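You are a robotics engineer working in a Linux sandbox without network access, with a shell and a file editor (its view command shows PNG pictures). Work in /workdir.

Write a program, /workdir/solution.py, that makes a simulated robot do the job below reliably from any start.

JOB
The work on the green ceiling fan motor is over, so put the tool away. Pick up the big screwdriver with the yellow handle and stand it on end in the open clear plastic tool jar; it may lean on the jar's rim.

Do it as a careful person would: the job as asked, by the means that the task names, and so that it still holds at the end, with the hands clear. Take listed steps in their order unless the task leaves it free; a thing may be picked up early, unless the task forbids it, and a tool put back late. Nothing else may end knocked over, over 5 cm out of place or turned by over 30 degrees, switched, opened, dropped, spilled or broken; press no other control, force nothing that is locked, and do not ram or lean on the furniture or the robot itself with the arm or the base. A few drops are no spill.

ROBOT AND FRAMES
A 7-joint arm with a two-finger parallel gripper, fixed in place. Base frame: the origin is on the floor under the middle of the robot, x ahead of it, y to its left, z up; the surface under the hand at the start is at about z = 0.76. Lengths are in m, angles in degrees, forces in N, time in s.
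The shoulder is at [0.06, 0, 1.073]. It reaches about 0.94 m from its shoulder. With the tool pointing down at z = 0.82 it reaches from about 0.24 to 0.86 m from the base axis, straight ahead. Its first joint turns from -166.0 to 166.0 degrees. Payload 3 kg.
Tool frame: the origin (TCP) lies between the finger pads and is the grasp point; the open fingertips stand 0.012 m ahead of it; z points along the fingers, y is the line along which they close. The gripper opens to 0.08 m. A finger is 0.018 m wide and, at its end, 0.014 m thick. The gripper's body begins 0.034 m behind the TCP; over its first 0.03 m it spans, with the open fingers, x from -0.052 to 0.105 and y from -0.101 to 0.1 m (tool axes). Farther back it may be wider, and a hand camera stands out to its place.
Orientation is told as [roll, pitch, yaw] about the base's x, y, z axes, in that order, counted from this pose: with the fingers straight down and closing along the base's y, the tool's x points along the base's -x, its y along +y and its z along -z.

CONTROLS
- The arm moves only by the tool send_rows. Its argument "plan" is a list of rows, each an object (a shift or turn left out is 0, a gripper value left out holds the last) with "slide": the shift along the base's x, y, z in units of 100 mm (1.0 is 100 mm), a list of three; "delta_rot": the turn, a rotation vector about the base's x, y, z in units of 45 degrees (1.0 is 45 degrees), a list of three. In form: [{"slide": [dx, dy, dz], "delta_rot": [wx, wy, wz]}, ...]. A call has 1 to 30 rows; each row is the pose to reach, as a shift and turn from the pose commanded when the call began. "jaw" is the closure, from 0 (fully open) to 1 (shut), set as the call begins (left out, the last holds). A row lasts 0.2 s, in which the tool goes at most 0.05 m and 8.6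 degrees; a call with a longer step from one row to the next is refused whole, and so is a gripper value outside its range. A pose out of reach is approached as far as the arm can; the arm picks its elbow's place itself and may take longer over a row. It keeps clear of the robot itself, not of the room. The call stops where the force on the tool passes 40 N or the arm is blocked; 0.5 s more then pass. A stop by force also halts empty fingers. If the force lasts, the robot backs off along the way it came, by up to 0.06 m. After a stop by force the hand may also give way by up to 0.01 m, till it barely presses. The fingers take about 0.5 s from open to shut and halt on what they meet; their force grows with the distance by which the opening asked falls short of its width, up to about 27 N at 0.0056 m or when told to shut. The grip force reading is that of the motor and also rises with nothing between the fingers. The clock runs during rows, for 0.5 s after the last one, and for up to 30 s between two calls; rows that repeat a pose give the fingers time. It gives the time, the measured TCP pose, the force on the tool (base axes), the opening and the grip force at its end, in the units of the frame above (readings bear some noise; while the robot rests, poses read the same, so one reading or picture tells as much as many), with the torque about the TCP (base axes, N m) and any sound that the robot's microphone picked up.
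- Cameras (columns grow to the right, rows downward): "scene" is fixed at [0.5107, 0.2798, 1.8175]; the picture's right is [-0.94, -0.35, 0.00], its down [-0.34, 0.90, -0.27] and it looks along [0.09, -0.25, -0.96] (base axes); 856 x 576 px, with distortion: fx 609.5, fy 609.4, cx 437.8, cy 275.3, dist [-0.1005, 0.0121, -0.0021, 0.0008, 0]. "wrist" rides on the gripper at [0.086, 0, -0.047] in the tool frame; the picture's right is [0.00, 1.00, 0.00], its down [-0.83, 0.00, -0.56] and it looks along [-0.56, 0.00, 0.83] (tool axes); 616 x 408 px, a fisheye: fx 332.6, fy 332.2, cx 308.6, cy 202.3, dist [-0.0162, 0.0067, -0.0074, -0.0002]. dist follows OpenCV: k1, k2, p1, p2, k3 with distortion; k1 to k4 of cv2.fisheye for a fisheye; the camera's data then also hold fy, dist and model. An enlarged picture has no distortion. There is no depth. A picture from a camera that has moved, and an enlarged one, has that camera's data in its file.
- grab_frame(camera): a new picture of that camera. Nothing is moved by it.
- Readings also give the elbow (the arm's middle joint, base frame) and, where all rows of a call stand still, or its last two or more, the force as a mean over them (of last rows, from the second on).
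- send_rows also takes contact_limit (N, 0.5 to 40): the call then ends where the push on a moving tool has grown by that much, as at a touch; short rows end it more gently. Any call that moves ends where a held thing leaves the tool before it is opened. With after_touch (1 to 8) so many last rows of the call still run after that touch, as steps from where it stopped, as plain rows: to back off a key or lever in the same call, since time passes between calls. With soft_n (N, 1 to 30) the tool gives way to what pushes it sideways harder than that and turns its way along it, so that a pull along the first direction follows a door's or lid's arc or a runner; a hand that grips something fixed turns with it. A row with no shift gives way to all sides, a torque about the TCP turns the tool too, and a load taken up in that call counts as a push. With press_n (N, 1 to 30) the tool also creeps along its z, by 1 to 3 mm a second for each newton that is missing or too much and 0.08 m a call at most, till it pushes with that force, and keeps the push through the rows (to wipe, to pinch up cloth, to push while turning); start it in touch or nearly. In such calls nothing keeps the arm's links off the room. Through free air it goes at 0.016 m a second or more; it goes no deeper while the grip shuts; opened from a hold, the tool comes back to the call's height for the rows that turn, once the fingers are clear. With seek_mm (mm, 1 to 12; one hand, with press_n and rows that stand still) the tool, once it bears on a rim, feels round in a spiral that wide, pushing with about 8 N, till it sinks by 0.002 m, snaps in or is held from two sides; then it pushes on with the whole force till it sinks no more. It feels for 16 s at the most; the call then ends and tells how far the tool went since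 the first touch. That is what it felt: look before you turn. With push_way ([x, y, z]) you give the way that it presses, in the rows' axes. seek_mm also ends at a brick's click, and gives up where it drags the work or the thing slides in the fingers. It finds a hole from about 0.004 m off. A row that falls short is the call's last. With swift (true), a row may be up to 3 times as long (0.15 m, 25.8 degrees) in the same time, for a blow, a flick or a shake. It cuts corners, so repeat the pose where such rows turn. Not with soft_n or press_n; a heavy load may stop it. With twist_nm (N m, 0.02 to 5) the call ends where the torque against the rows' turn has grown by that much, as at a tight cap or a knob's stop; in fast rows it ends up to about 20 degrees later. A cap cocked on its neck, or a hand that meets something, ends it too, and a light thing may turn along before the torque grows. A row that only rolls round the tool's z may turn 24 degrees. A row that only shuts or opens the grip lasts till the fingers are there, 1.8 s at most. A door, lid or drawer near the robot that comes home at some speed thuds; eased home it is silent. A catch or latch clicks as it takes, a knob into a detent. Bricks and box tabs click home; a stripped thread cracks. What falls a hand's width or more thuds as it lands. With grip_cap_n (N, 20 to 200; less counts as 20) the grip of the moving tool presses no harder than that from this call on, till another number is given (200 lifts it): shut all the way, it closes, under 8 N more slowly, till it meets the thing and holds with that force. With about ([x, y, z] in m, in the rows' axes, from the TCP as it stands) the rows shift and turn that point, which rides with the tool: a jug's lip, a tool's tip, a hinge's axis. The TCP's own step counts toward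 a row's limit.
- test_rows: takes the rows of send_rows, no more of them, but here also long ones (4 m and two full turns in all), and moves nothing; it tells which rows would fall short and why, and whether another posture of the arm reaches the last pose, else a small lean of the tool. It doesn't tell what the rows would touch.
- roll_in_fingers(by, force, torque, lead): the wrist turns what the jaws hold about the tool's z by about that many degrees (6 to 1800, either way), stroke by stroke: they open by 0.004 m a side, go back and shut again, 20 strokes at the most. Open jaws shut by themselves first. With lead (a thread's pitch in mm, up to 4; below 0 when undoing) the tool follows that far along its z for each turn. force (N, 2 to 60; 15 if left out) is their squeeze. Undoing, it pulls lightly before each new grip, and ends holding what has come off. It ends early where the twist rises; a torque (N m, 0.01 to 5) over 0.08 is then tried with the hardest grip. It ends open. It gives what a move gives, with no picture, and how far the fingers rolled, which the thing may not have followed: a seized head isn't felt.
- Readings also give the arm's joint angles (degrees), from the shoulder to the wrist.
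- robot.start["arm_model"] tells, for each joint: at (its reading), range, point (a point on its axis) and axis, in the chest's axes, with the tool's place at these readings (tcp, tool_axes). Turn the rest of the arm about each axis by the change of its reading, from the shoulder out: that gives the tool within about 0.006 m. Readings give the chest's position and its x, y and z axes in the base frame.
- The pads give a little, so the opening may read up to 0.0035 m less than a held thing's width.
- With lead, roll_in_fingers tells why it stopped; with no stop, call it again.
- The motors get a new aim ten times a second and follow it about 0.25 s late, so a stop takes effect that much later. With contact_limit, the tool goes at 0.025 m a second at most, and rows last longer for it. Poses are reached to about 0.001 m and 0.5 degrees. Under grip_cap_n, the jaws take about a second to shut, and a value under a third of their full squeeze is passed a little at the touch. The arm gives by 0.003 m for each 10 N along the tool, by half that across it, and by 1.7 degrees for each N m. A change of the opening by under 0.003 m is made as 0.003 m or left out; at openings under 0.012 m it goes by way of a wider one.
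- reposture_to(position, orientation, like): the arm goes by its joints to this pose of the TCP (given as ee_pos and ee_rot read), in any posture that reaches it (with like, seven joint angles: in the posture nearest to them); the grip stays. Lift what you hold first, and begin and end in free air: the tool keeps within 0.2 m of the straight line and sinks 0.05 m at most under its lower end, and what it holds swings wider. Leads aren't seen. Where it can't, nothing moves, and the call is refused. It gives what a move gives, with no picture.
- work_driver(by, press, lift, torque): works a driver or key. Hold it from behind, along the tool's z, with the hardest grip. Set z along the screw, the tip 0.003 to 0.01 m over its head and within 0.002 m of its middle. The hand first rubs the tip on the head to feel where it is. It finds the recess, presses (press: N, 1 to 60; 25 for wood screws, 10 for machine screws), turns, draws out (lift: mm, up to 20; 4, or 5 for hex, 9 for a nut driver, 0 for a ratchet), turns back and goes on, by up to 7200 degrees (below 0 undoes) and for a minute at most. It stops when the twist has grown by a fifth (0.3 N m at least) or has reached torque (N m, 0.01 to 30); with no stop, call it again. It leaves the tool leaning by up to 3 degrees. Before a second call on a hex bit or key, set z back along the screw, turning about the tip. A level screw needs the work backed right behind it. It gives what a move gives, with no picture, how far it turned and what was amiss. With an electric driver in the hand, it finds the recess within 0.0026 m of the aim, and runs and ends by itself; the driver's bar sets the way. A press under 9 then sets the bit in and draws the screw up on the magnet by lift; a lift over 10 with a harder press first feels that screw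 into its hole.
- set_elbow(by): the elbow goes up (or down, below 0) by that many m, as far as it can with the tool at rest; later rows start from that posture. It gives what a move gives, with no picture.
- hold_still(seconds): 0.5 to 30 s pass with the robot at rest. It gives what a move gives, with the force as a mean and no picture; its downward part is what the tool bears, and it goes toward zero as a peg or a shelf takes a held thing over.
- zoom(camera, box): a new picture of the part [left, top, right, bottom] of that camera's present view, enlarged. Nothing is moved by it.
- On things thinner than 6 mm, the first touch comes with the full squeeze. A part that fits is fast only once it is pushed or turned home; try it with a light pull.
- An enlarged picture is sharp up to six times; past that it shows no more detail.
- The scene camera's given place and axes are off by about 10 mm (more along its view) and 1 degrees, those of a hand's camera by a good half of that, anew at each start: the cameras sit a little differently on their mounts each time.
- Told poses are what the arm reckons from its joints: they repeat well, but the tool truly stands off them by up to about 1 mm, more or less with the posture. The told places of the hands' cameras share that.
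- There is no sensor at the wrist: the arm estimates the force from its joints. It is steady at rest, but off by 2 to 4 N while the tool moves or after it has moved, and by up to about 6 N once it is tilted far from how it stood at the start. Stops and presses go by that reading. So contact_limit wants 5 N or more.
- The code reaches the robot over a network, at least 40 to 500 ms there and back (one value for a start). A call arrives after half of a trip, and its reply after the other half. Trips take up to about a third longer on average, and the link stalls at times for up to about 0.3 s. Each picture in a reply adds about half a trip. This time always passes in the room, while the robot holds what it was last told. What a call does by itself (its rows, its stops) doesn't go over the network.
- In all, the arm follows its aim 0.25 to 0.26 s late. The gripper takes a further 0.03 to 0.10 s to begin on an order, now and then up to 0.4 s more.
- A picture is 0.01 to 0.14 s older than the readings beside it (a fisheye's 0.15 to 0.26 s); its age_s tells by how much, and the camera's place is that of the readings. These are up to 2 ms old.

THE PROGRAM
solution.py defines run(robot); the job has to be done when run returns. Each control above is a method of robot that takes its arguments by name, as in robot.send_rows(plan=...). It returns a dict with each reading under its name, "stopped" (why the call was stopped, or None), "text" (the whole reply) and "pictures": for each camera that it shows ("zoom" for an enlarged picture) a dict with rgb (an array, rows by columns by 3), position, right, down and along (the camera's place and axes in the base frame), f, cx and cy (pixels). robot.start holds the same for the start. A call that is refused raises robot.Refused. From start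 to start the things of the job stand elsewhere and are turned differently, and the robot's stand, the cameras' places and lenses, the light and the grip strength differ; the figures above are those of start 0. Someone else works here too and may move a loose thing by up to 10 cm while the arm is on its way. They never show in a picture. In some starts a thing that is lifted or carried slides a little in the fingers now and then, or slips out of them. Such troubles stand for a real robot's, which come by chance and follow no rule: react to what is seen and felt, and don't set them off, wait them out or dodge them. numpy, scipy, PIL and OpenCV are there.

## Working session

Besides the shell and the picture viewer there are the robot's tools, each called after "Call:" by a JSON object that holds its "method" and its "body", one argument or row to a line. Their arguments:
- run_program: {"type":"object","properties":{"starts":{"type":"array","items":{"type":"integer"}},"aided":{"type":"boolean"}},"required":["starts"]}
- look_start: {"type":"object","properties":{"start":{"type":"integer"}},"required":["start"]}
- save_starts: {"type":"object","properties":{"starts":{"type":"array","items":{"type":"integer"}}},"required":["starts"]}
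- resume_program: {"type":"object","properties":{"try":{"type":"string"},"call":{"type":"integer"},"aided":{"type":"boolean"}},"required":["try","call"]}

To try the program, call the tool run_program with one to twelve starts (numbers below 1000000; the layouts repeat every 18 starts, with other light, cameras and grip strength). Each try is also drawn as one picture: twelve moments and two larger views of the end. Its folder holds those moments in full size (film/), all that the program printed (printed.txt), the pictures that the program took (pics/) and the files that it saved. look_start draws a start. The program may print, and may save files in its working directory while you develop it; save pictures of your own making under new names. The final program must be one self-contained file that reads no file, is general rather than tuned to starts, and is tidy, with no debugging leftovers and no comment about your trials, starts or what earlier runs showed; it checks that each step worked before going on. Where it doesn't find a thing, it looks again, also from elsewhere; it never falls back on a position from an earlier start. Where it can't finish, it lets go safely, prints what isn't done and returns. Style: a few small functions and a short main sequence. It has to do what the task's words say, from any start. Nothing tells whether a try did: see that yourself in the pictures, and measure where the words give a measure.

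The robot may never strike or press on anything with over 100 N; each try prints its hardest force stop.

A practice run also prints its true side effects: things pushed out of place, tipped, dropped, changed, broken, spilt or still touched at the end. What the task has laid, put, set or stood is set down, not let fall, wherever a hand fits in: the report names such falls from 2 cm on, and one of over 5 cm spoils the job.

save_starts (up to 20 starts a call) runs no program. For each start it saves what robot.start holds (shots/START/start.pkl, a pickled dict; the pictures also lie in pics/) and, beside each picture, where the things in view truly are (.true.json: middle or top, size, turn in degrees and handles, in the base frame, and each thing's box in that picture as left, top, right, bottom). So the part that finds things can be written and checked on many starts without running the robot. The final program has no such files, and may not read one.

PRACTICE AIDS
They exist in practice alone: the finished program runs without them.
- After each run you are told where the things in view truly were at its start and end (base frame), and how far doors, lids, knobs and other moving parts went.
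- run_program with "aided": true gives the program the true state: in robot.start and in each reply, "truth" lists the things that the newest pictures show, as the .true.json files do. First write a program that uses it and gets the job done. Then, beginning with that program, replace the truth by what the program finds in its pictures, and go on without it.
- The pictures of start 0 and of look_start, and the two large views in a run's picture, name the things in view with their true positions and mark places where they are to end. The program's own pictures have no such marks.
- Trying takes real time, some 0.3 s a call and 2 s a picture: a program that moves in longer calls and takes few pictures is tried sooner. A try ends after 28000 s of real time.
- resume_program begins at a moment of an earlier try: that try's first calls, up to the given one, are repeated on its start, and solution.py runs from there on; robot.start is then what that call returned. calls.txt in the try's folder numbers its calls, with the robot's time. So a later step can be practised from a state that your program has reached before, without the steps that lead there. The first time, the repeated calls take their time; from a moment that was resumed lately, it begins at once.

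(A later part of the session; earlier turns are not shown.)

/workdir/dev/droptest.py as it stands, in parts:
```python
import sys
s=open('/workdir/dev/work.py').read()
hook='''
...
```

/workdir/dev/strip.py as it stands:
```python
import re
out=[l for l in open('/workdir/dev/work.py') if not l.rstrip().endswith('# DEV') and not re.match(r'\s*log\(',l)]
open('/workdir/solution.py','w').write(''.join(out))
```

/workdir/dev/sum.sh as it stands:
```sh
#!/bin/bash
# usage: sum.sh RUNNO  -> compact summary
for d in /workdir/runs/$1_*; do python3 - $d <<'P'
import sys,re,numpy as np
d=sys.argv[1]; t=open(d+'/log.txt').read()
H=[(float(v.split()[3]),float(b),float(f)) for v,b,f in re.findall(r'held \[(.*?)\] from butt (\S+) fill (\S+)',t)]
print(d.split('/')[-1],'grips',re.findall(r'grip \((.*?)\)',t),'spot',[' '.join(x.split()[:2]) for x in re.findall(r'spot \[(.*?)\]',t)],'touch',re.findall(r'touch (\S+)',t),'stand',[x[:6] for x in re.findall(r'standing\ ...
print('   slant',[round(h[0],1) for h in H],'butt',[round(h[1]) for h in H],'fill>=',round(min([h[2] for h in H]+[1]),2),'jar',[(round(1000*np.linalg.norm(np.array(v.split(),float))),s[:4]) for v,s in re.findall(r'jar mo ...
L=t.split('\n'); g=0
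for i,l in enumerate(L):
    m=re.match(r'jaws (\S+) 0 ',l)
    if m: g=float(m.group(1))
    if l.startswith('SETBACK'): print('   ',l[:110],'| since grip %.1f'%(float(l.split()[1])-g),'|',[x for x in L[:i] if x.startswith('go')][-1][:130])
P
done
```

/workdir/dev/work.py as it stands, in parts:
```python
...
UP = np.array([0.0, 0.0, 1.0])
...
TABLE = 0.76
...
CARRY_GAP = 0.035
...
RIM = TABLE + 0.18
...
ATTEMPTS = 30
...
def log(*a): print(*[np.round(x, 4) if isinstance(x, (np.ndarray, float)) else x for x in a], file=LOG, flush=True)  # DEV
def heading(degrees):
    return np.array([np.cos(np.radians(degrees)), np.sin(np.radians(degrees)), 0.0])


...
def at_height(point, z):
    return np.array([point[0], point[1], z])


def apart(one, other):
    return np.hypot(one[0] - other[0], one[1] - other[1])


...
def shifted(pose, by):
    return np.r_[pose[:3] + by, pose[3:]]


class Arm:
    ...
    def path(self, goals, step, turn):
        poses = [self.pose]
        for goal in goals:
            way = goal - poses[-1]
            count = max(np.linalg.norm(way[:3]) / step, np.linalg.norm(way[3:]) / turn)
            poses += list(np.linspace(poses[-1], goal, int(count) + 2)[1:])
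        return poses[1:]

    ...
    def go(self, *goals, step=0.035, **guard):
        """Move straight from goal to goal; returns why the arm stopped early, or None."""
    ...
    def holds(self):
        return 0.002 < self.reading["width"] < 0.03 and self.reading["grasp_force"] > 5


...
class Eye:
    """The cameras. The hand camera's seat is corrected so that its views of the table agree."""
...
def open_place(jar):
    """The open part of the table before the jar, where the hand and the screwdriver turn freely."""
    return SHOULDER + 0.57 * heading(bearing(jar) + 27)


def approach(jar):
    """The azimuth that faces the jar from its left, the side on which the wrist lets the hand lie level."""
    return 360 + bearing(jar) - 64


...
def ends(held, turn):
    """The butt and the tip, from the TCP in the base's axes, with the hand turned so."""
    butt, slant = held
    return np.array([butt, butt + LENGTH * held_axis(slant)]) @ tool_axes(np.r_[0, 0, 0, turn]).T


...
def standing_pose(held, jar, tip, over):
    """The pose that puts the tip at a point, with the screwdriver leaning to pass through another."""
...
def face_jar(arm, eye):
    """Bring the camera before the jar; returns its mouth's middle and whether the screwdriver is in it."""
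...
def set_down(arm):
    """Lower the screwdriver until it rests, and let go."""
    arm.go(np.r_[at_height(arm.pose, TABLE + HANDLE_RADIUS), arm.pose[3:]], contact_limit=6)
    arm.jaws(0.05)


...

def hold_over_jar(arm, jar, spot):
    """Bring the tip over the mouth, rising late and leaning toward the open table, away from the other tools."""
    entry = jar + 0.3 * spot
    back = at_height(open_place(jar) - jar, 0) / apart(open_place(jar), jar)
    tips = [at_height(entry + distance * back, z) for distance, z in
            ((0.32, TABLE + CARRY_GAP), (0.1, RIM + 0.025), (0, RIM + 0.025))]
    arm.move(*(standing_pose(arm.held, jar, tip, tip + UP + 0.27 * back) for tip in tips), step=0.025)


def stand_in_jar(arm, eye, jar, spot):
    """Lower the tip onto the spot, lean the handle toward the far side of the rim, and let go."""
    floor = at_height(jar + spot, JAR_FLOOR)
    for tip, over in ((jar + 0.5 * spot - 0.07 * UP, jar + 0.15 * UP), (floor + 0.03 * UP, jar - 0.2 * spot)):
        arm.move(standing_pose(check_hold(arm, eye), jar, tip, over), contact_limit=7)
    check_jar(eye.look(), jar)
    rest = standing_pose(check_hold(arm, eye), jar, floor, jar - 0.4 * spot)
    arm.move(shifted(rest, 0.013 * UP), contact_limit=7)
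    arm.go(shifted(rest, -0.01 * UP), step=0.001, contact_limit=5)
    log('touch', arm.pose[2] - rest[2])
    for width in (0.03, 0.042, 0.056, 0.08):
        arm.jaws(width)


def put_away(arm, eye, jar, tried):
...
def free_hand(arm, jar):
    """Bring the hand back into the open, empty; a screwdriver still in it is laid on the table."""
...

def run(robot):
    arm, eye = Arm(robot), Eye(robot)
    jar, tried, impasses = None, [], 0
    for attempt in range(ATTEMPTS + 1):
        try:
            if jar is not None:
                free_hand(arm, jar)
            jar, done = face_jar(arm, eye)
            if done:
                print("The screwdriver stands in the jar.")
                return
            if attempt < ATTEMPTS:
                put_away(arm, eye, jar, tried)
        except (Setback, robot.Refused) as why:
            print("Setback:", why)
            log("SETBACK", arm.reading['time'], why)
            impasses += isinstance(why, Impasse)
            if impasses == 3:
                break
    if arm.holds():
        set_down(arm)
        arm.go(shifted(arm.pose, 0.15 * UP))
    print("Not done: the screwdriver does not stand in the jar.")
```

View /tmp/m2.png

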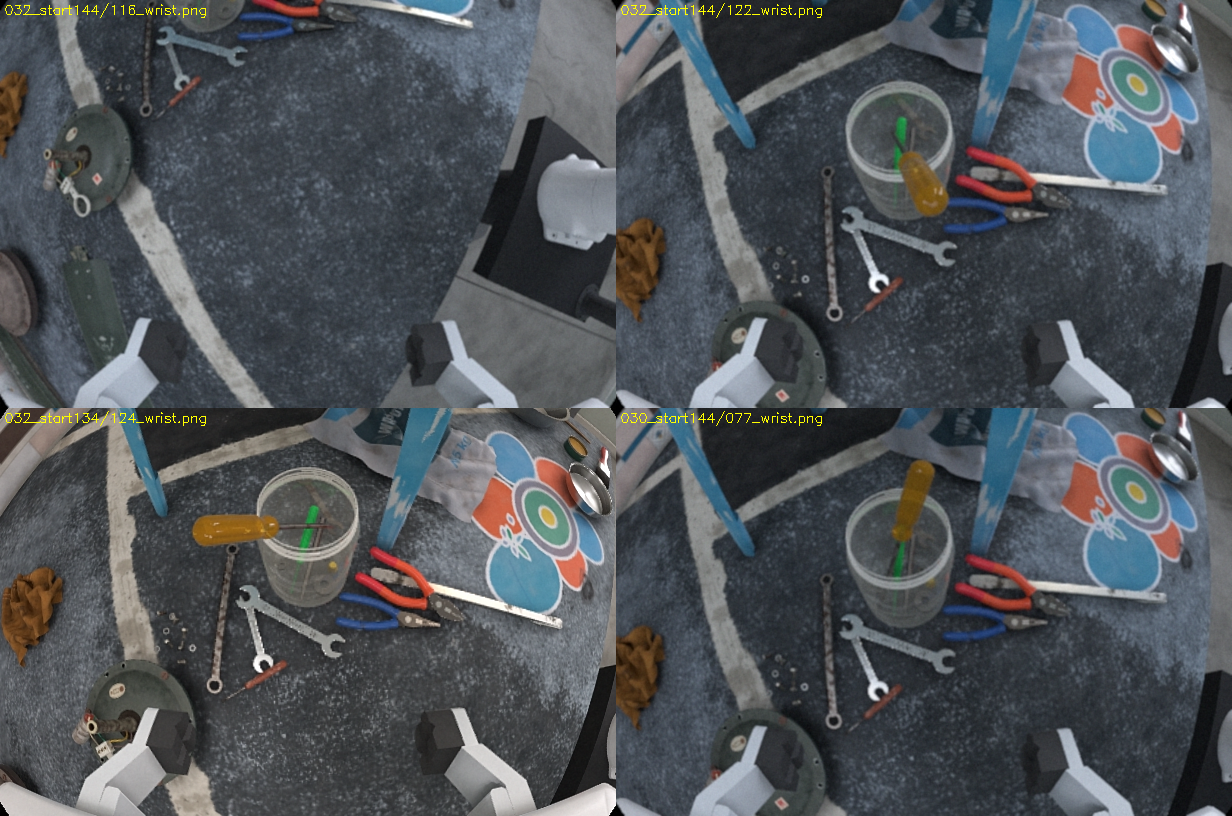

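```bash
cd /workdir && python3 - <<'P'
s=open('dev/work.py').read()
def rep(old,new,cnt=1):
    global s
    assert old in s, old
    s=s.replace(old,new,cnt)
a=s.index('def hold_over_jar'); b=s.index('def stand_in_jar')
s=s[:a]+'''def hold_over_jar(arm, jar, spot):
    """Bring the tip over the mouth. It rises late, and until there it leans away from the other tools."""
    back = at_height(open_place(jar) - jar, 0) / apart(open_place(jar), jar)
    poses = []
    for distance, z, lean in ((0.3, TABLE + CARRY_GAP, 0.27), (0.08, RIM + 0.025, 0.27), (0, RIM + 0.025, 0)):
        tip = at_height(jar + 0.3 * spot + distance * back, z)
        poses.append(standing_pose(arm.held, jar, tip, tip + UP - lean * heading(approach(jar))))
    arm.move(*poses, step=0.025)


'''+s[b:]
a=s.index('def run(robot)')
s=s[:a]+'''def run(robot):
    arm, eye = Arm(robot), Eye(robot)
    jar, tried, placed, impasses = None, [], False, 0
    for attempt in range(ATTEMPTS + 1):
        try:
            if jar is not None:
                free_hand(arm, jar)
            jar, in_jar = face_jar(arm, eye)
            if in_jar:
                print("The screwdriver stands in the jar." if placed else
                      "Not surely done: the screwdriver fell into the jar and may hang on its rim.")
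                return
            placed = False
            if attempt < ATTEMPTS:
                put_away(arm, eye, jar, tried)
                placed = True
        except (Setback, robot.Refused) as why:
            print("Setback:", why)
            log("SETBACK", arm.reading['time'], why)
            impasses += isinstance(why, Impasse)
            if impasses == 3:
                break
    if arm.holds():
        set_down(arm)
        arm.go(shifted(arm.pose, 0.15 * UP))
    print("Not done: the screwdriver does not stand in the jar.")
'''
open('dev/work.py','w').write(s)
P
python3 - <<'P'
import sys; sys.path.insert(0,'/workdir/dev')
import os; os.chdir('/tmp')
import work as w, numpy as np
jar=np.array([0.815,0.067,0.94]); spot=np.array([0.0195,0.0325,0])
class A: 
    held=(np.array([0.026,0,-0.004]),16)
    def move(s,*g,**k): s.g=g
a=A(); w.hold_over_jar(a,jar,spot)
G=list(a.g)
for p,q in zip(G,G[1:]):
    for x in np.linspace(p,q,12):
        b,t=x[:3]+w.ends(a.held,x[3:]); print(np.round(x,3),'tip d %.3f h %.3f'%(w.apart(t,jar),t[2]-0.76))
P
```

```text
[  0.563   0.325   1.005 301.071  -0.      0.89 ] tip d 0.302 h 0.035
[  0.578   0.312   1.021 301.071  -0.      0.89 ] tip d 0.282 h 0.050
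[  0.593   0.299   1.036 301.071  -0.      0.89 ] tip d 0.262 h 0.066
[  0.608   0.286   1.052 301.071  -0.      0.89 ] tip d 0.242 h 0.081
[  0.623   0.272   1.067 301.071  -0.      0.89 ] tip d 0.222 h 0.097
[  0.639   0.259   1.083 301.071   0.      0.89 ] tip d 0.202 h 0.112
[  0.654   0.246   1.098 301.071   0.      0.89 ] tip d 0.182 h 0.128
[  0.669   0.233   1.114 301.071   0.      0.89 ] tip d 0.162 h 0.143
[  0.684   0.22    1.129 301.071   0.      0.89 ] tip d 0.142 h 0.159
[  0.699   0.207   1.145 301.071   0.      0.89 ] tip d 0.122 h 0.174
[  0.714   0.194   1.16  301.071   0.      0.89 ] tip d 0.103 h 0.190
[  0.729   0.181   1.175 301.071   0.      0.89 ] tip d 0.083 h 0.205
[  0.729   0.181   1.175 301.071   0.      0.89 ] tip d 0.083 h 0.205
[  0.737   0.172   1.176 301.071   0.      2.264] tip d 0.075 h 0.204
[  0.746   0.162   1.177 301.071   0.      3.638] tip d 0.068 h 0.204
[  0.754   0.153   1.178 301.071   0.      5.011] tip d 0.061 h 0.204
[  0.762   0.144   1.179 301.071   0.      6.385] tip d 0.054 h 0.203
[  0.77    0.135   1.179 301.071   0.      7.758] tip d 0.047 h 0.203
[  0.778   0.126   1.18  301.071   0.      9.132] tip d 0.040 h 0.203
[  0.786   0.116   1.181 301.071   0.     10.506] tip d 0.033 h 0.203
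[  0.795   0.107   1.182 301.071   0.     11.879] tip d 0.026 h 0.204
[  0.803   0.098   1.182 301.071   0.     13.253] tip d 0.020 h 0.204
[  0.811   0.089   1.183 301.071   0.     14.626] tip d 0.014 h 0.204
[  0.819   0.08    1.184 301.071  -0.     16.   ] tip d 0.011 h 0.205
```

```bash
cd /workdir && cp dev/work.py solution.py
```

```text
(no output)
```

Call:
{"method": "run_program", "body": {
  "starts": [155,156,157,158,159,160,161,162,163,164,165,166]
}}

```text
start 155: the program ran to its end; ended at 93 s after 61 calls; force stops 0; side effects: none; picture: runs/033_start155/film.png
truly, at the start (base frame, m): yellow screwdriver middle [0.546, 0.373, 0.772], turned -174.0 degrees; plastic jar middle [0.815, 0.067, 0.85], turned -90.0 degrees
truly, at the end (base frame, m): yellow screwdriver middle [0.819, 0.063, 0.874], turned 66.0 degrees; plastic jar middle [0.815, 0.067, 0.85], turned -90.0 degrees; small screwdriver middle [0.792, 0.248, 0.765], turned 64.0 degrees; green screwdriver middle [0.825, 0.069, 0.814], turned 103.0 degrees; centre punch middle [0.81, 0.065, 0.802], turned 104.0 degrees; big spanner middle [0.796, 0.147, 0.766], turned -177.0 degrees; cover screw middle [0.892, 0.308, 0.801], turned -90.0 degrees; small spanner middle [0.831, 0.185, 0.762], turned 138.0 degrees; blue pliers middle [0.671, 0.072, 0.766], turned -159.0 degrees; brown wire middle [0.885, 0.416, 0.828]; blue pliers handle middle [0.686, 0.06, 0.766], turned to 0.0 degrees (shut 0.0, open 32.0); old bearing middle [0.782, 0.075, 0.769], turned -90.0 degrees; cover screw middle [0.821, 0.437, 0.801], turned -90.0 degrees; yellow wire middle [0.893, 0.417, 0.828]; ring spanner middle [0.884, 0.191, 0.767], turned -62.0 degrees; wire connector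 middle [0.785, 0.045, 0.772], turned -90.0 degrees
truly, parts that move: blue pliers handle turns from 0 (shut) to 32 (open) degrees: 0 at the start, 0 to 0 on the way, 0 at the end; green motor shaft turns from 0 (shut) to 360 (open) degrees: -0 at the start, -0 to -0 on the way, -0 at the end; red pliers handle turns from 0 (shut) to 32 (open) degrees: -0 at the start, -0 to -0 on the way, -0 at the end
The screwdriver stands in the jar.

start 156: the program ran to its end; ended at 101 s after 62 calls; force stops 0; side effects: none; picture: runs/033_start156/film.png
truly, at the start (base frame, m): yellow screwdriver middle [0.617, 0.369, 0.772], turned -92.0 degrees; plastic jar middle [0.815, 0.067, 0.85], turned -90.0 degrees
truly, at the end (base frame, m): yellow screwdriver middle [0.823, 0.061, 0.875], turned 69.0 degrees; plastic jar middle [0.816, 0.067, 0.85], turned -90.0 degrees; green screwdriver middle [0.825, 0.069, 0.814], turned 103.0 degrees; small screwdriver middle [0.792, 0.248, 0.765], turned 64.0 degrees; cover screw middle [0.892, 0.308, 0.801], turned -90.0 degrees; centre punch middle [0.81, 0.065, 0.802], turned 104.0 degrees; big spanner middle [0.796, 0.147, 0.766], turned -177.0 degrees; small spanner middle [0.831, 0.185, 0.762], turned 138.0 degrees; brown wire middle [0.885, 0.416, 0.828]; yellow wire middle [0.893, 0.417, 0.828]; ring spanner middle [0.884, 0.191, 0.767], turned -62.0 degrees; cover screw middle [0.821, 0.437, 0.801], turned -90.0 degrees; old bearing middle [0.782, 0.075, 0.769], turned -90.0 degrees; blue pliers middle [0.671, 0.072, 0.766], turned -159.0 degrees; hex screw middle [0.897, 0.282, 0.764], turned 145.0 degrees; blue pliers handle middle [0.686, 0.06, 0.766], turned to 0.0 degrees (shut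 0.0, open 32.0)
truly, parts that move: blue pliers handle turns from 0 (shut) to 32 (open) degrees: 0 at the start, 0 to 0 on the way, 0 at the end; green motor shaft turns from 0 (shut) to 360 (open) degrees: -0 at the start, -0 to -0 on the way, -0 at the end; red pliers handle turns from 0 (shut) to 32 (open) degrees: -0 at the start, -0 to -0 on the way, -0 at the end
The screwdriver stands in the jar.

start 157: the program ran to its end; ended at 120 s after 62 calls; force stops 0; side effects: none; picture: runs/033_start157/film.png
truly, at the start (base frame, m): yellow screwdriver middle [0.629, 0.231, 0.772], turned -64.0 degrees; plastic jar middle [0.815, 0.017, 0.85], turned -90.0 degrees; blue stool middle [0.946, -0.197, 0.985], turned -75.0 degrees
truly, at the end (base frame, m): yellow screwdriver middle [0.823, 0.013, 0.875], turned 77.0 degrees; plastic jar middle [0.816, 0.017, 0.85], turned -90.0 degrees; small screwdriver middle [0.792, 0.198, 0.765], turned 64.0 degrees; cover screw middle [0.892, 0.258, 0.801], turned -90.0 degrees; yellow wire middle [0.893, 0.367, 0.828]; green screwdriver middle [0.825, 0.019, 0.814], turned 103.0 degrees; cover screw middle [0.821, 0.387, 0.801], turned -90.0 degrees; big spanner middle [0.796, 0.097, 0.766], turned -177.0 degrees; small spanner middle [0.831, 0.135, 0.762], turned 138.0 degrees; centre punch middle [0.81, 0.015, 0.802], turned 104.0 degrees; green motor shaft middle [0.893, 0.342, 0.794], turned to -0.0 degrees (shut 0.0, open 360.0); ring spanner middle [0.884, 0.141, 0.767], turned -62.0 degrees; green fan motor middle [0.893, 0.342, 0.79], turned -90.0 degrees; terminal block middle [0.882, 0.41, 0.821], turned 154.0 degrees; hex screw middle [0.897, 0.232, 0.764], turned 145.0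 degrees; cream wire middle [0.935, 0.386, 0.832]
truly, parts that move: green motor shaft turns from 0 (shut) to 360 (open) degrees: -0 at the start, -0 to -0 on the way, -0 at the end; blue pliers handle turns from 0 (shut) to 32 (open) degrees: 0 at the start, 0 to 0 on the way, 0 at the end; red pliers handle turns from 0 (shut) to 32 (open) degrees: -0 at the start, -0 to -0 on the way, -0 at the end
The screwdriver stands in the jar.

start 158: the program ran to its end; ended at 189 s after 109 calls; force stops 0; side effects: none; picture: runs/033_start158/film.png
truly, at the start (base frame, m): yellow screwdriver middle [0.66, 0.393, 0.772], turned 124.0 degrees; plastic jar middle [0.865, 0.067, 0.85], turned -90.0 degrees
truly, at the end (base frame, m): yellow screwdriver middle [0.872, 0.061, 0.876], turned 68.0 degrees; plastic jar middle [0.866, 0.067, 0.85], turned -90.0 degrees; green screwdriver middle [0.875, 0.069, 0.814], turned 103.0 degrees; small screwdriver middle [0.842, 0.248, 0.765], turned 64.0 degrees; cover screw middle [0.942, 0.308, 0.801], turned -90.0 degrees; centre punch middle [0.86, 0.065, 0.802], turned 104.0 degrees; big spanner middle [0.846, 0.147, 0.766], turned -177.0 degrees; small spanner middle [0.881, 0.185, 0.762], turned 138.0 degrees; ring spanner middle [0.934, 0.191, 0.767], turned -62.0 degrees; old bearing middle [0.832, 0.075, 0.769], turned -90.0 degrees; blue pliers middle [0.721, 0.072, 0.766], turned -159.0 degrees; cover screw middle [0.871, 0.437, 0.801], turned -90.0 degrees; blue pliers handle middle [0.736, 0.06, 0.766], turned to 0.0 degrees (shut 0.0, open 32.0); hex screw middle [0.947, 0.282, 0.764], turned 145.0 degrees; wire connector middle [0.835, 0.045, 0.772], turned -90.0 degrees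; green motor shaft middle [0.943, 0.392, 0.794], turned to -0.0 degrees (shut 0.0, open 360.0)
truly, parts that move: blue pliers handle turns from 0 (shut) to 32 (open) degrees: 0 at the start, 0 to 0 on the way, 0 at the end; green motor shaft turns from 0 (shut) to 360 (open) degrees: -0 at the start, -0 to -0 on the way, -0 at the end; red pliers handle turns from 0 (shut) to 32 (open) degrees: -0 at the start, -0 to -0 on the way, -0 at the end
Setback: a move was cut short (stopped in row 5: the held thing left the tool; the commanded pose is now the measured one)
Setback: a move was cut short (stopped in row 6: the held thing left the tool; the commanded pose is now the measured one)
The screwdriver stands in the jar.

start 159: the program ran to its end; ended at 111 s after 62 calls; force stops 0; side effects: none; picture: runs/033_start159/film.png
truly, at the start (base frame, m): yellow screwdriver middle [0.552, 0.399, 0.772], turned -53.0 degrees; plastic jar middle [0.815, 0.067, 0.85], turned -90.0 degrees
truly, at the end (base frame, m): yellow screwdriver middle [0.819, 0.063, 0.874], turned 66.0 degrees; plastic jar middle [0.816, 0.067, 0.85], turned -90.0 degrees; green screwdriver middle [0.825, 0.069, 0.814], turned 103.0 degrees; small screwdriver middle [0.792, 0.248, 0.765], turned 64.0 degrees; cover screw middle [0.892, 0.308, 0.801], turned -90.0 degrees; centre punch middle [0.81, 0.065, 0.802], turned 104.0 degrees; big spanner middle [0.796, 0.147, 0.766], turned -177.0 degrees; small spanner middle [0.831, 0.185, 0.762], turned 138.0 degrees; ring spanner middle [0.884, 0.191, 0.767], turned -62.0 degrees; cover screw middle [0.821, 0.437, 0.801], turned -90.0 degrees; blue pliers middle [0.671, 0.072, 0.766], turned -159.0 degrees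; old bearing middle [0.782, 0.075, 0.769], turned -90.0 degrees; blue pliers handle middle [0.686, 0.06, 0.766], turned to 0.0 degrees (shut 0.0, open 32.0); hex screw middle [0.897, 0.282, 0.764], turned 145.0 degrees; small washer middle [0.897, 0.257, 0.761], turned -30.0 degrees; green motor shaft middle [0.893, 0.392, 0.794], turned to -0.0 degrees (shut 0.0, open 360.0)
truly, parts that move: blue pliers handle turns from 0 (shut) to 32 (open) degrees: 0 at the start, 0 to 0 on the way, 0 at the end; green motor shaft turns from 0 (shut) to 360 (open) degrees: -0 at the start, -0 to -0 on the way, -0 at the end; red pliers handle turns from 0 (shut) to 32 (open) degrees: -0 at the start, -0 to -0 on the way, -0 at the end
The screwdriver stands in the jar.

start 160: the program ran to its end; ended at 108 s after 69 calls; force stops 0; side effects: none; picture: runs/033_start160/film.png
truly, at the start (base frame, m): yellow screwdriver middle [0.529, 0.334, 0.772], turned 180.0 degrees; plastic jar middle [0.815, 0.017, 0.85], turned -90.0 degrees
truly, at the end (base frame, m): yellow screwdriver middle [0.822, 0.013, 0.875], turned 74.0 degrees; plastic jar middle [0.816, 0.017, 0.85], turned -90.0 degrees; cover screw middle [0.892, 0.258, 0.801], turned -90.0 degrees; small screwdriver middle [0.792, 0.198, 0.765], turned 64.0 degrees; green screwdriver middle [0.825, 0.019, 0.814], turned 103.0 degrees; brown wire middle [0.885, 0.366, 0.828]; big spanner middle [0.796, 0.097, 0.766], turned -177.0 degrees; small spanner middle [0.831, 0.135, 0.762], turned 138.0 degrees; centre punch middle [0.81, 0.015, 0.802], turned 104.0 degrees; cover screw middle [0.821, 0.387, 0.801], turned -90.0 degrees; ring spanner middle [0.884, 0.141, 0.767],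 turned -62.0 degrees; green wire middle [0.929, 0.376, 0.831]; green motor shaft middle [0.893, 0.342, 0.794], turned to -0.0 degrees (shut 0.0, open 360.0); green fan motor middle [0.893, 0.342, 0.79], turned -90.0 degrees; hex screw middle [0.897, 0.232, 0.764], turned 145.0 degrees; old bearing middle [0.782, 0.025, 0.769], turned -90.0 degrees
truly, parts that move: blue pliers handle turns from 0 (shut) to 32 (open) degrees: 0 at the start, 0 to 0 on the way, 0 at the end; green motor shaft turns from 0 (shut) to 360 (open) degrees: -0 at the start, -0 to -0 on the way, -0 at the end; red pliers handle turns from 0 (shut) to 32 (open) degrees: -0 at the start, -0 to -0 on the way, -0 at the end
Setback: a move was cut short (stopped in row 14: the held thing left the tool; the commanded pose is now the measured one)
The screwdriver stands in the jar.

start 161: the program ran to its end; ended at 105 s after 59 calls; force stops 0; side effects: none; picture: runs/033_start161/film.png
truly, at the start (base frame, m): yellow screwdriver middle [0.561, 0.427, 0.772], turned 157.0 degrees; plastic jar middle [0.865, 0.067, 0.85], turned -90.0 degrees
truly, at the end (base frame, m): yellow screwdriver middle [0.873, 0.062, 0.875], turned 71.0 degrees; plastic jar middle [0.866, 0.067, 0.85], turned -90.0 degrees; small screwdriver middle [0.842, 0.248, 0.765], turned 64.0 degrees; cover screw middle [0.942, 0.308, 0.801], turned -90.0 degrees; green screwdriver middle [0.875, 0.069, 0.814], turned 103.0 degrees; big spanner middle [0.846, 0.147, 0.766], turned -177.0 degrees; centre punch middle [0.86, 0.065, 0.802], turned 104.0 degrees; yellow wire middle [0.943, 0.417, 0.828]; small spanner middle [0.881, 0.185, 0.762], turned 138.0 degrees; ring spanner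 middle [0.934, 0.191, 0.767], turned -62.0 degrees; blue pliers middle [0.721, 0.072, 0.766], turned -159.0 degrees; green motor shaft middle [0.943, 0.392, 0.794], turned to -0.0 degrees (shut 0.0, open 360.0); old bearing middle [0.832, 0.075, 0.769], turned -90.0 degrees; green fan motor middle [0.943, 0.392, 0.79], turned -90.0 degrees; hex screw middle [0.947, 0.282, 0.764], turned 145.0 degrees; blue pliers handle middle [0.736, 0.06, 0.766], turned to 0.0 degrees (shut 0.0, open 32.0)
truly, parts that move: green motor shaft turns from 0 (shut) to 360 (open) degrees: -0 at the start, -0 to -0 on the way, -0 at the end; blue pliers handle turns from 0 (shut) to 32 (open) degrees: 0 at the start, 0 to 0 on the way, 0 at the end; red pliers handle turns from 0 (shut) to 32 (open) degrees: -0 at the start, -0 to -0 on the way, -0 at the end
The screwdriver stands in the jar.

start 162: the program ran to its end; ended at 97 s after 61 calls; force stops 0; side effects: none; picture: runs/033_start162/film.png
truly, at the start (base frame, m): yellow screwdriver middle [0.596, 0.271, 0.772], turned -40.0 degrees; plastic jar middle [0.815, -0.033, 0.85], turned -90.0 degrees
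truly, at the end (base frame, m): yellow screwdriver middle [0.823, -0.037, 0.875], turned 77.0 degrees; plastic jar middle [0.816, -0.033, 0.85], turned -90.0 degrees; small screwdriver middle [0.792, 0.148, 0.765], turned 64.0 degrees; cover screw middle [0.892, 0.208, 0.801], turned -90.0 degrees; brown wire middle [0.885, 0.316, 0.828]; green screwdriver middle [0.825, -0.031, 0.814], turned 103.0 degrees; yellow wire middle [0.893, 0.317, 0.828]; cover screw middle [0.821, 0.337, 0.801], turned -90.0 degrees; big spanner middle [0.796, 0.047, 0.766], turned -177.0 degrees; small spanner middle [0.831, 0.085, 0.762], turned 138.0 degrees; centre punch middle [0.81, -0.035, 0.802], turned 104.0 degrees; green motor shaft middle [0.893, 0.292, 0.794], turned to -0.0 degrees (shut 0.0, open 360.0); ring spanner middle [0.884, 0.091, 0.767], turned -62.0 degrees; green wire middle [0.929, 0.325, 0.831]; green fan motor middle [0.893, 0.292, 0.79], turned -90.0 degrees; terminal block middle [0.882, 0.36, 0.821], turned 154.0 degrees
truly, parts that move: green motor shaft turns from 0 (shut) to 360 (open) degrees: -0 at the start, -0 to -0 on the way, -0 at the end; blue pliers handle turns from 0 (shut) to 32 (open) degrees: 0 at the start, 0 to 0 on the way, 0 at the end; red pliers handle turns from 0 (shut) to 32 (open) degrees: -0 at the start, -0 to -0 on the way, -0 at the end
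The screwdriver stands in the jar.

start 163: the program ran to its end; ended at 159 s after 108 calls; force stops 0; side effects: none; picture: runs/033_start163/film.png
truly, at the start (base frame, m): yellow screwdriver middle [0.508, 0.385, 0.772], turned -160.0 degrees; plastic jar middle [0.815, 0.067, 0.85], turned -90.0 degrees
truly, at the end (base frame, m): yellow screwdriver middle [0.822, 0.062, 0.876], turned 73.0 degrees; plastic jar middle [0.816, 0.067, 0.85], turned -90.0 degrees; green screwdriver middle [0.825, 0.069, 0.814], turned 103.0 degrees; small screwdriver middle [0.792, 0.248, 0.765], turned 64.0 degrees; centre punch middle [0.81, 0.065, 0.802], turned 104.0 degrees; cover screw middle [0.892, 0.308, 0.801], turned -90.0 degrees; big spanner middle [0.796, 0.147, 0.766], turned -177.0 degrees; small spanner middle [0.831, 0.185, 0.762], turned 138.0 degrees; blue pliers middle [0.671, 0.072, 0.766], turned -159.0 degrees; yellow wire middle [0.893, 0.417, 0.828]; old bearing middle [0.782, 0.075, 0.769], turned -90.0 degrees; ring spanner middle [0.884, 0.191, 0.767], turned -62.0 degrees; cover screw middle [0.821, 0.437, 0.801], turned -90.0 degrees; blue pliers handle middle [0.686, 0.06, 0.766], turned to 0.0 degrees (shut 0.0, open 32.0); wire connector middle [0.785, 0.045, 0.772], turned -90.0 degrees; hex screw middle [0.897, 0.282, 0.764], turned 145.0 degrees
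truly, parts that move: blue pliers handle turns from 0 (shut) to 32 (open) degrees: 0 at the start, 0 to 0 on the way, 0 at the end; red pliers handle turns from 0 (shut) to 32 (open) degrees: -0 at the start, -0 to -0 on the way, -0 at the end; green motor shaft turns from 0 (shut) to 360 (open) degrees: -0 at the start, -0 to -0 on the way, -0 at the end
Setback: a move was cut short (stopped in row 4: the held thing left the tool; the commanded pose is now the measured one)
Setback: a move was cut short (stopped in row 7: the held thing left the tool; the commanded pose is now the measured one)
The screwdriver stands in the jar.

start 164: the program ran to its end; ended at 100 s after 62 calls; force stops 0; side effects: none; picture: runs/033_start164/film.png
truly, at the start (base frame, m): yellow screwdriver middle [0.622, 0.338, 0.772], turned -81.0 degrees; plastic jar middle [0.815, 0.117, 0.85], turned -90.0 degrees
truly, at the end (base frame, m): yellow screwdriver middle [0.822, 0.113, 0.874], turned 75.0 degrees; plastic jar middle [0.816, 0.117, 0.85], turned -90.0 degrees; green screwdriver middle [0.825, 0.119, 0.814], turned 103.0 degrees; small screwdriver middle [0.792, 0.298, 0.765], turned 64.0 degrees; centre punch middle [0.81, 0.115, 0.802], turned 104.0 degrees; cover screw middle [0.892, 0.358, 0.801], turned -90.0 degrees; big spanner middle [0.796, 0.197, 0.766], turned -177.0 degrees; small spanner middle [0.831, 0.235, 0.762], turned 138.0 degrees; brown wire middle [0.885, 0.466, 0.828]; ring spanner middle [0.884, 0.241, 0.767], turned -62.0 degrees; yellow wire middle [0.893, 0.467, 0.828]; old bearing middle [0.782, 0.125, 0.769], turned -90.0 degrees; blue pliers middle [0.671, 0.122, 0.766], turned -159.0 degrees; cover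 screw middle [0.821, 0.487, 0.801], turned -90.0 degrees; blue pliers handle middle [0.686, 0.11, 0.766], turned to 0.0 degrees (shut 0.0, open 32.0); wire connector middle [0.786, 0.095, 0.772], turned -90.0 degrees
truly, parts that move: blue pliers handle turns from 0 (shut) to 32 (open) degrees: 0 at the start, 0 to 0 on the way, 0 at the end; green motor shaft turns from 0 (shut) to 360 (open) degrees: -0 at the start, -0 to -0 on the way, -0 at the end; red pliers handle turns from 0 (shut) to 32 (open) degrees: -0 at the start, -0 to -0 on the way, -0 at the end
The screwdriver stands in the jar.

start 165: the program ran to its end; ended at 118 s after 62 calls; force stops 0; side effects: none; picture: runs/033_start165/film.png
truly, at the start (base frame, m): yellow screwdriver middle [0.697, 0.404, 0.772], turned -65.0 degrees; plastic jar middle [0.865, 0.067, 0.85], turned -90.0 degrees
truly, at the end (base frame, m): yellow screwdriver middle [0.871, 0.064, 0.874], turned 73.0 degrees; plastic jar middle [0.866, 0.067, 0.85], turned -90.0 degrees; small screwdriver middle [0.842, 0.248, 0.765], turned 64.0 degrees; cover screw middle [0.942, 0.308, 0.801], turned -90.0 degrees; green screwdriver middle [0.875, 0.069, 0.814], turned 103.0 degrees; big spanner middle [0.846, 0.147, 0.766], turned -177.0 degrees; centre punch middle [0.86, 0.065, 0.802], turned 104.0 degrees; small spanner middle [0.881, 0.185, 0.762], turned 138.0 degrees; cover screw middle [0.871, 0.437, 0.801], turned -90.0 degrees; ring spanner middle [0.934, 0.191, 0.767], turned -62.0 degrees; green motor shaft middle [0.943, 0.392, 0.794], turned to -0.0 degrees (shut 0.0, open 360.0); green fan motor middle [0.943, 0.392, 0.79], turned -90.0 degrees; hex screw middle [0.947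, 0.282, 0.764], turned 145.0 degrees; old bearing middle [0.832, 0.075, 0.769], turned -90.0 degrees; blue pliers middle [0.721, 0.072, 0.766], turned -159.0 degrees; terminal block middle [0.932, 0.46, 0.821], turned 154.0 degrees
truly, parts that move: green motor shaft turns from 0 (shut) to 360 (open) degrees: -0 at the start, -0 to -0 on the way, -0 at the end; blue pliers handle turns from 0 (shut) to 32 (open) degrees: 0 at the start, 0 to 0 on the way, 0 at the end; red pliers handle turns from 0 (shut) to 32 (open) degrees: -0 at the start, -0 to -0 on the way, -0 at the end
The screwdriver stands in the jar.

start 166: the program ran to its end; ended at 98 s after 61 calls; force stops 0; side effects: none; picture: runs/033_start166/film.png
truly, at the start (base frame, m): yellow screwdriver middle [0.529, 0.309, 0.772], turned -141.0 degrees; plastic jar middle [0.815, 0.067, 0.85], turned -90.0 degrees
truly, at the end (base frame, m): yellow screwdriver middle [0.821, 0.063, 0.875], turned 75.0 degrees; plastic jar middle [0.816, 0.067, 0.85], turned -90.0 degrees; green screwdriver middle [0.825, 0.069, 0.814], turned 103.0 degrees; small screwdriver middle [0.792, 0.248, 0.765], turned 64.0 degrees; centre punch middle [0.81, 0.065, 0.802], turned 104.0 degrees; cover screw middle [0.892, 0.308, 0.801], turned -90.0 degrees; big spanner middle [0.796, 0.147, 0.766], turned -177.0 degrees; small spanner middle [0.831, 0.185, 0.762], turned 138.0 degrees; blue pliers middle [0.671, 0.072, 0.766], turned -159.0 degrees; brown wire middle [0.885, 0.416, 0.828]; old bearing middle [0.782, 0.075, 0.769], turned -90.0 degrees; yellow wire middle [0.893, 0.417, 0.828]; ring spanner middle [0.884, 0.191, 0.767], turned -62.0 degrees; blue pliers handle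 middle [0.686, 0.06, 0.766], turned to 0.0 degrees (shut 0.0, open 32.0); cover screw middle [0.821, 0.437, 0.801], turned -90.0 degrees; wire connector middle [0.785, 0.045, 0.772], turned -90.0 degrees
truly, parts that move: blue pliers handle turns from 0 (shut) to 32 (open) degrees: 0 at the start, 0 to 0 on the way, 0 at the end; green motor shaft turns from 0 (shut) to 360 (open) degrees: -0 at the start, -0 to -0 on the way, -0 at the end; red pliers handle turns from 0 (shut) to 32 (open) degrees: -0 at the start, -0 to -0 on the way, -0 at the end
The screwdriver stands in the jar.
```

```bash
cd /workdir && bash dev/sum.sh 033 | cut -c1-240; grep -h "unwound" runs/033_*/log.txt | cut -c1-160
```

```text
033_start155 grips ['0.068, 0, 0', '0.027, 16, 0'] spot ['0.021 0.0315'] touch ['0.0024'] stand ['0.0028', '0.0133']
   slant [15.5, 15.4, 15.0, 14.6, 14.8] butt [26, 26, 26, 26, 26] fill>= 0.98 jar [(0, '0.64'), (3, '0.22')]
033_start156 grips ['0.068, 180, 0', '0.027, 16, 0'] spot ['0.021 0.0295'] touch ['0.0004'] stand ['0.0021', '0.0150']
   slant [16.3, 16.2, 15.9, 16.0, 16.1] butt [26, 26, 26, 27, 27] fill>= 0.97 jar [(0, '0.69'), (97, '0.22')]
033_start157 grips ['0.068, 0, 0', '0.027, 16, 0'] spot ['0.0185 0.033'] touch ['0.0012'] stand ['0.0028', '0.0131']
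   slant [15.7, 15.8, 15.7, 15.6, 15.7] butt [26, 27, 26, 26, 26] fill>= 0.96 jar [(0, '0.59'), (3, '0.20')]
033_start158 grips ['0.068, 0, 0', '0.027, 16, 0', '0.027, 16, 0', '0.027, 16, 0'] spot ['0.0185 0.033', '0.0185 0.033', '0.0185 0.033'] touch ['0.0008'] stand ['0.002', '0.0021', '0.0021', '0.0139']
   slant [16.2, 15.8, 16.1, 15.8, 16.0, 16.0, 16.0] butt [26, 26, 27, 26, 22, 23, 21] fill>= 0.96 jar [(0, '0.57'), (97, '0.25')]
    SETBACK 73.0 a move was cut short (stopped in row 5: the held thing left the tool; the commanded pose is now t | since grip 2.3 | go 73.0 [  0.508    0.3612   0.9756 300.8284   0.      31.1684] [ 0.0769 -0.1292 -0.1319 -0.1204  0.0997 5
    SETBACK 109.5 a move was cut short (stopped in row 6: the held thing left the tool; the commanded pose is now  | since grip 2.4 | go 109.5 [  0.5093   0.3629   0.9754 300.7519   0.      30.8441] [ 0.0715 -0.1224 -0.1118 -0.1161  0.1968 
033_start159 grips ['0.068, 0, 0', '0.027, 16, 0'] spot ['0.0195 0.0325'] touch ['0.0008'] stand ['0.002', '0.013']
   slant [15.9, 15.9, 15.7, 15.7, 15.6] butt [26, 25, 25, 25, 26] fill>= 0.95 jar [(0, '0.61'), (4, '0.24')]
033_start160 grips ['0.068, 0, 0', '0.027, 16, 0'] spot ['0.0185 0.033', '0.0175 0.0335'] touch ['0.0025'] stand ['0.0028', '0.0028', '0.0133']
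   slant [15.1, 14.6, 14.3, 13.5, 14.2] butt [26, 25, 24, 25, 24] fill>= 0.97 jar [(0, '0.55'), (107, '0.24')]
    SETBACK 32.7 a move was cut short (stopped in row 14: the held thing left the tool; the commanded pose is now  | since grip 3.2 | go 32.7 [  0.5866   0.2224   0.8084 297.3675   0.      90.    ] [0.0002 0.0002 0.0001 0.0321 0.2    0.1   
033_start161 grips ['0.068, 0, 0', '0.027, 16, 0'] spot ['0.021 0.0315'] touch ['0.0028'] stand ['0.0031', '0.0133']
   slant [15.9, 15.6, 15.4, 15.5, 15.5] butt [25, 22, 22, 23, 23] fill>= 0.96 jar [(0, '0.62'), (96, '0.22')]
033_start162 grips ['0.068, 0, 0', '0.027, 16, 0'] spot ['0.0175 0.0335'] touch ['0.0009'] stand ['0.0014', '0.0127']
   slant [16.2, 16.2, 16.2, 16.2, 16.1] butt [26, 27, 27, 27, 27] fill>= 0.97 jar [(0, '0.69'), (109, '0.26')]
033_start163 grips ['0.068, 0, 0', '0.088, 0, 0', '0.068, 0, 0', '0.027, 16, 0'] spot ['0.0195 0.0325', '0.0195 0.0325', '0.0195 0.0325'] touch ['0.0014'] stand ['0.002', '0.002', '0.002', '0.0131']
   slant [16.0, 15.6, 13.4, 13.1, 13.4] butt [26, 26, 20, 21, 21] fill>= 0.95 jar [(0, '0.65'), (104, '0.17')]
    SETBACK 30.2 a move was cut short (stopped in row 4: the held thing left the tool; the commanded pose is now t | since grip 1.3 | go 30.2 [  0.5704   0.2575   0.8084 301.2425   0.      90.    ] [ 0.0001  0.1149  0.0004 70.9575  0.1     
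    SETBACK 64.0 a move was cut short (stopped in row 7: the held thing left the tool; the commanded pose is now t | since grip 1.9 | go 64.0 [  0.5605   0.2737   0.8084 301.1398   0.      90.    ] [ 0.016   0.0276 -0.0002 55.5597 -0.1    -
033_start164 grips ['0.068, 0, 0', '0.027, 16, 0'] spot ['0.0185 0.033'] touch ['0.0023'] stand ['0.0021', '0.014']
   slant [15.9, 15.9, 15.7, 15.8, 15.8] butt [26, 26, 26, 27, 26] fill>= 0.96 jar [(0, '0.67'), (95, '0.30')]
033_start165 grips ['0.068, 0, 0', '0.027, 16, 0'] spot ['0.0185 0.033'] touch ['0.0005'] stand ['0.0028', '0.0135']
   slant [15.7, 15.8, 15.7, 15.7, 15.7] butt [26, 25, 25, 25, 25] fill>= 0.96 jar [(0, '0.69'), (107, '0.19')]
033_start166 grips ['0.068, 0, 0', '0.027, 16, 0'] spot ['0.0185 0.033'] touch ['0.0014'] stand ['0.0028', '0.0133']
   slant [16.0, 15.9, 15.9, 15.9, 15.9] butt [28, 28, 27, 28, 26] fill>= 0.96 jar [(0, '0.57'), (112, '0.15')]
unwound 90.0 [  0.4836   0.2976   1.1803 301.1498  -0.0865  59.9   ] [41.7, -4.7, 3.9, 109.8, -28.9, 84.0, -70.2] None
unwound 185.1 [  0.4841   0.297    1.1794 301.1991   0.1737  60.2998] [40.2, -5.0, 5.1, 110.2, -28.6, 83.4, -70.3] None
unwound 105.0 [  0.502    0.2697   1.1794 297.7523   0.4317  59.699 ] [38.0, -5.0, 4.0, 110.4, -29.3, 83.4, -70.0] None
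unwound 155.6 [  0.4818   0.2996   1.1794 301.8      0.      60.    ] [40.7, -4.9, 5.0, 110.2, -28.7, 83.5, -70.5] None
unwound 95.4 [  0.482    0.2987   1.1792 301.6997   0.1734  60.0998] [39.4, -5.1, 6.3, 110.4, -28.6, 83.3, -70.5] None
```

```bash
cd /workdir && cp dev/work.py dev/work_v5.py && python3 dev/strip.py && wc -l solution.py && awk 'length>120{print FILENAME": "FNR": "length}' solution.py; sed -n 1,140p solution.py
```

```text
741 solution.py
"""Stand the yellow screwdriver, tip down, in the clear plastic jar.

The hand lays the screwdriver handy on the open table, takes it near the butt and raises it about
its tip. From the side of the jar it lowers it until the tip rests on a free part of the floor.
"""
from itertools import product

import cv2
import numpy as np
from scipy.optimize import least_squares, minimize
from scipy.spatial.transform import Rotation

UP = np.array([0.0, 0.0, 1.0])
SHOULDER = np.array([0.06, 0.0, 0.0])
LEVEL_TOOL = np.array([[0.0, 0, 1], [0, -1, 0], [1, 0, 0]])
ELBOW_UP = [30, -10, 0, 110, -30, 85, -70]
TABLE = 0.76
TRAVEL_HEIGHT = TABLE + 0.25
CARRY_GAP = 0.035

LENGTH = 0.245
HANDLE_RADIUS = 0.0124
SHAFT_RADIUS = 0.0035
# The handle's radius (second row) along its length, from the butt on (first row).
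PROFILE = np.array([[0, 0.006, 0.011, 0.070, 0.078, 0.083, 0.090, 0.096, 0.100],
                    [0.0075, 0.0115, 0.0125, 0.0121, 0.0088, 0.0098, 0.0122, 0.0115, 0.007]])

JAR_FLOOR = TABLE + 0.004
RIM = TABLE + 0.18
RIM_RADIUS = 0.052
CLEARLY_SEEN = 0.42
CROWDED = 0.23  # Other tools lie about this far round the jar.

# A grip is (distance from the butt, slant, roll of the hand). The slant is the angle by which the
# tip is turned from the tool's -x toward its z; at 180 the tip points to the camera's side.
STANDING_GRIP = (0.027, 16, 0)
HANDLE_GRIPS = list(product((0.068, 0.088, 0.04), (0, 180, 196, -20), (0, 10, -10)))
SHAFT_GRIPS = list(product((0.13, 0.17, 0.215), (180, 196), (0, 10, -10)))
ATTEMPTS = 30


class Setback(Exception):
    """A step did not work out."""


class Impasse(Setback):
    """A setback that trying again is unlikely to mend."""


def heading(degrees):
    return np.array([np.cos(np.radians(degrees)), np.sin(np.radians(degrees)), 0.0])


def bearing(point):
    return np.degrees(np.arctan2(point[1], point[0] - SHOULDER[0]))


def nearest_turn(angle, to):
    return to + (angle - to + 180) % 360 - 180


def at_height(point, z):
    return np.array([point[0], point[1], z])


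def apart(one, other):
    return np.hypot(one[0] - other[0], one[1] - other[1])


# Arm. A pose is [x, y, z, azimuth, roll, dip]: the fingers point to the azimuth, dip below the
# level (90 is straight down), and the hand is rolled about the level line along that azimuth.

def tool_axes(pose):
    return Rotation.from_euler("ZXY", pose[3:], degrees=True).as_matrix() @ LEVEL_TOOL


def shifted(pose, by):
    return np.r_[pose[:3] + by, pose[3:]]


class Arm:
    def __init__(self, robot):
        self.robot = robot
        self.reading = robot.start
        self.pose = self.measured()
        self.held = None

    def measured(self):
        turn = Rotation.from_euler("xyz", self.reading["ee_rot"], degrees=True).as_matrix()
        turn = turn @ np.diag([-1.0, 1, -1]) @ LEVEL_TOOL.T
        pose = np.r_[self.reading["ee_pos"], Rotation.from_matrix(turn).as_euler("ZXY", degrees=True)]
        pose[3] = nearest_turn(pose[3], 180 + bearing(pose) - self.reading["joint angles"][6])
        return pose

    def rows(self, poses):
        plan, last = [], np.zeros(3)
        for pose in poses:
            turn = Rotation.from_matrix(tool_axes(pose) @ tool_axes(self.pose).T).as_rotvec(degrees=True)
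            if np.linalg.norm(turn - last) > 180:
                turn *= 1 - 360 / np.linalg.norm(turn)
            last = turn
            plan.append({"slide": (10 * (pose[:3] - self.pose[:3])).tolist(), "delta_rot": (turn / 45).tolist()})
        return plan

    def path(self, goals, step, turn):
        poses = [self.pose]
        for goal in goals:
            way = goal - poses[-1]
            count = max(np.linalg.norm(way[:3]) / step, np.linalg.norm(way[3:]) / turn)
            poses += list(np.linspace(poses[-1], goal, int(count) + 2)[1:])
        return poses[1:]

    def reaches(self, *goals):
        return "fall short" not in self.robot.test_rows(plan=self.rows(self.path(goals, 0.2, 45)))["text"]

    def go(self, *goals, step=0.035, **guard):
        """Move straight from goal to goal; returns why the arm stopped early, or None."""
        poses = self.path(goals, step, 6.5)
        for first in range(0, len(poses), 24):
            part = poses[first:first + 24]
            self.reading = self.robot.send_rows(plan=self.rows(part + part[-1:]), **guard)
            now = self.measured()
            short = np.linalg.norm(now[:3] - part[-1][:3]) > 0.006 or np.abs(now - part[-1]).max() > 3
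            if self.reading["stopped"] or short:
                self.pose = now
                return self.reading["stopped"] or "out of reach"
            self.pose = part[-1]
        return None

    def move(self, *goals, **options):
        why = self.go(*goals, **options)
        if why:
            raise Setback(f"a move was cut short ({why})")

    def rise(self):
        if self.pose[2] < TRAVEL_HEIGHT - 0.01:
            self.move(shifted(self.pose, (TRAVEL_HEIGHT - self.pose[2]) * UP))

    def unwind(self):
        """Bring the elbow back up if the arm has wound round its shoulder. Needs free air all round."""
```

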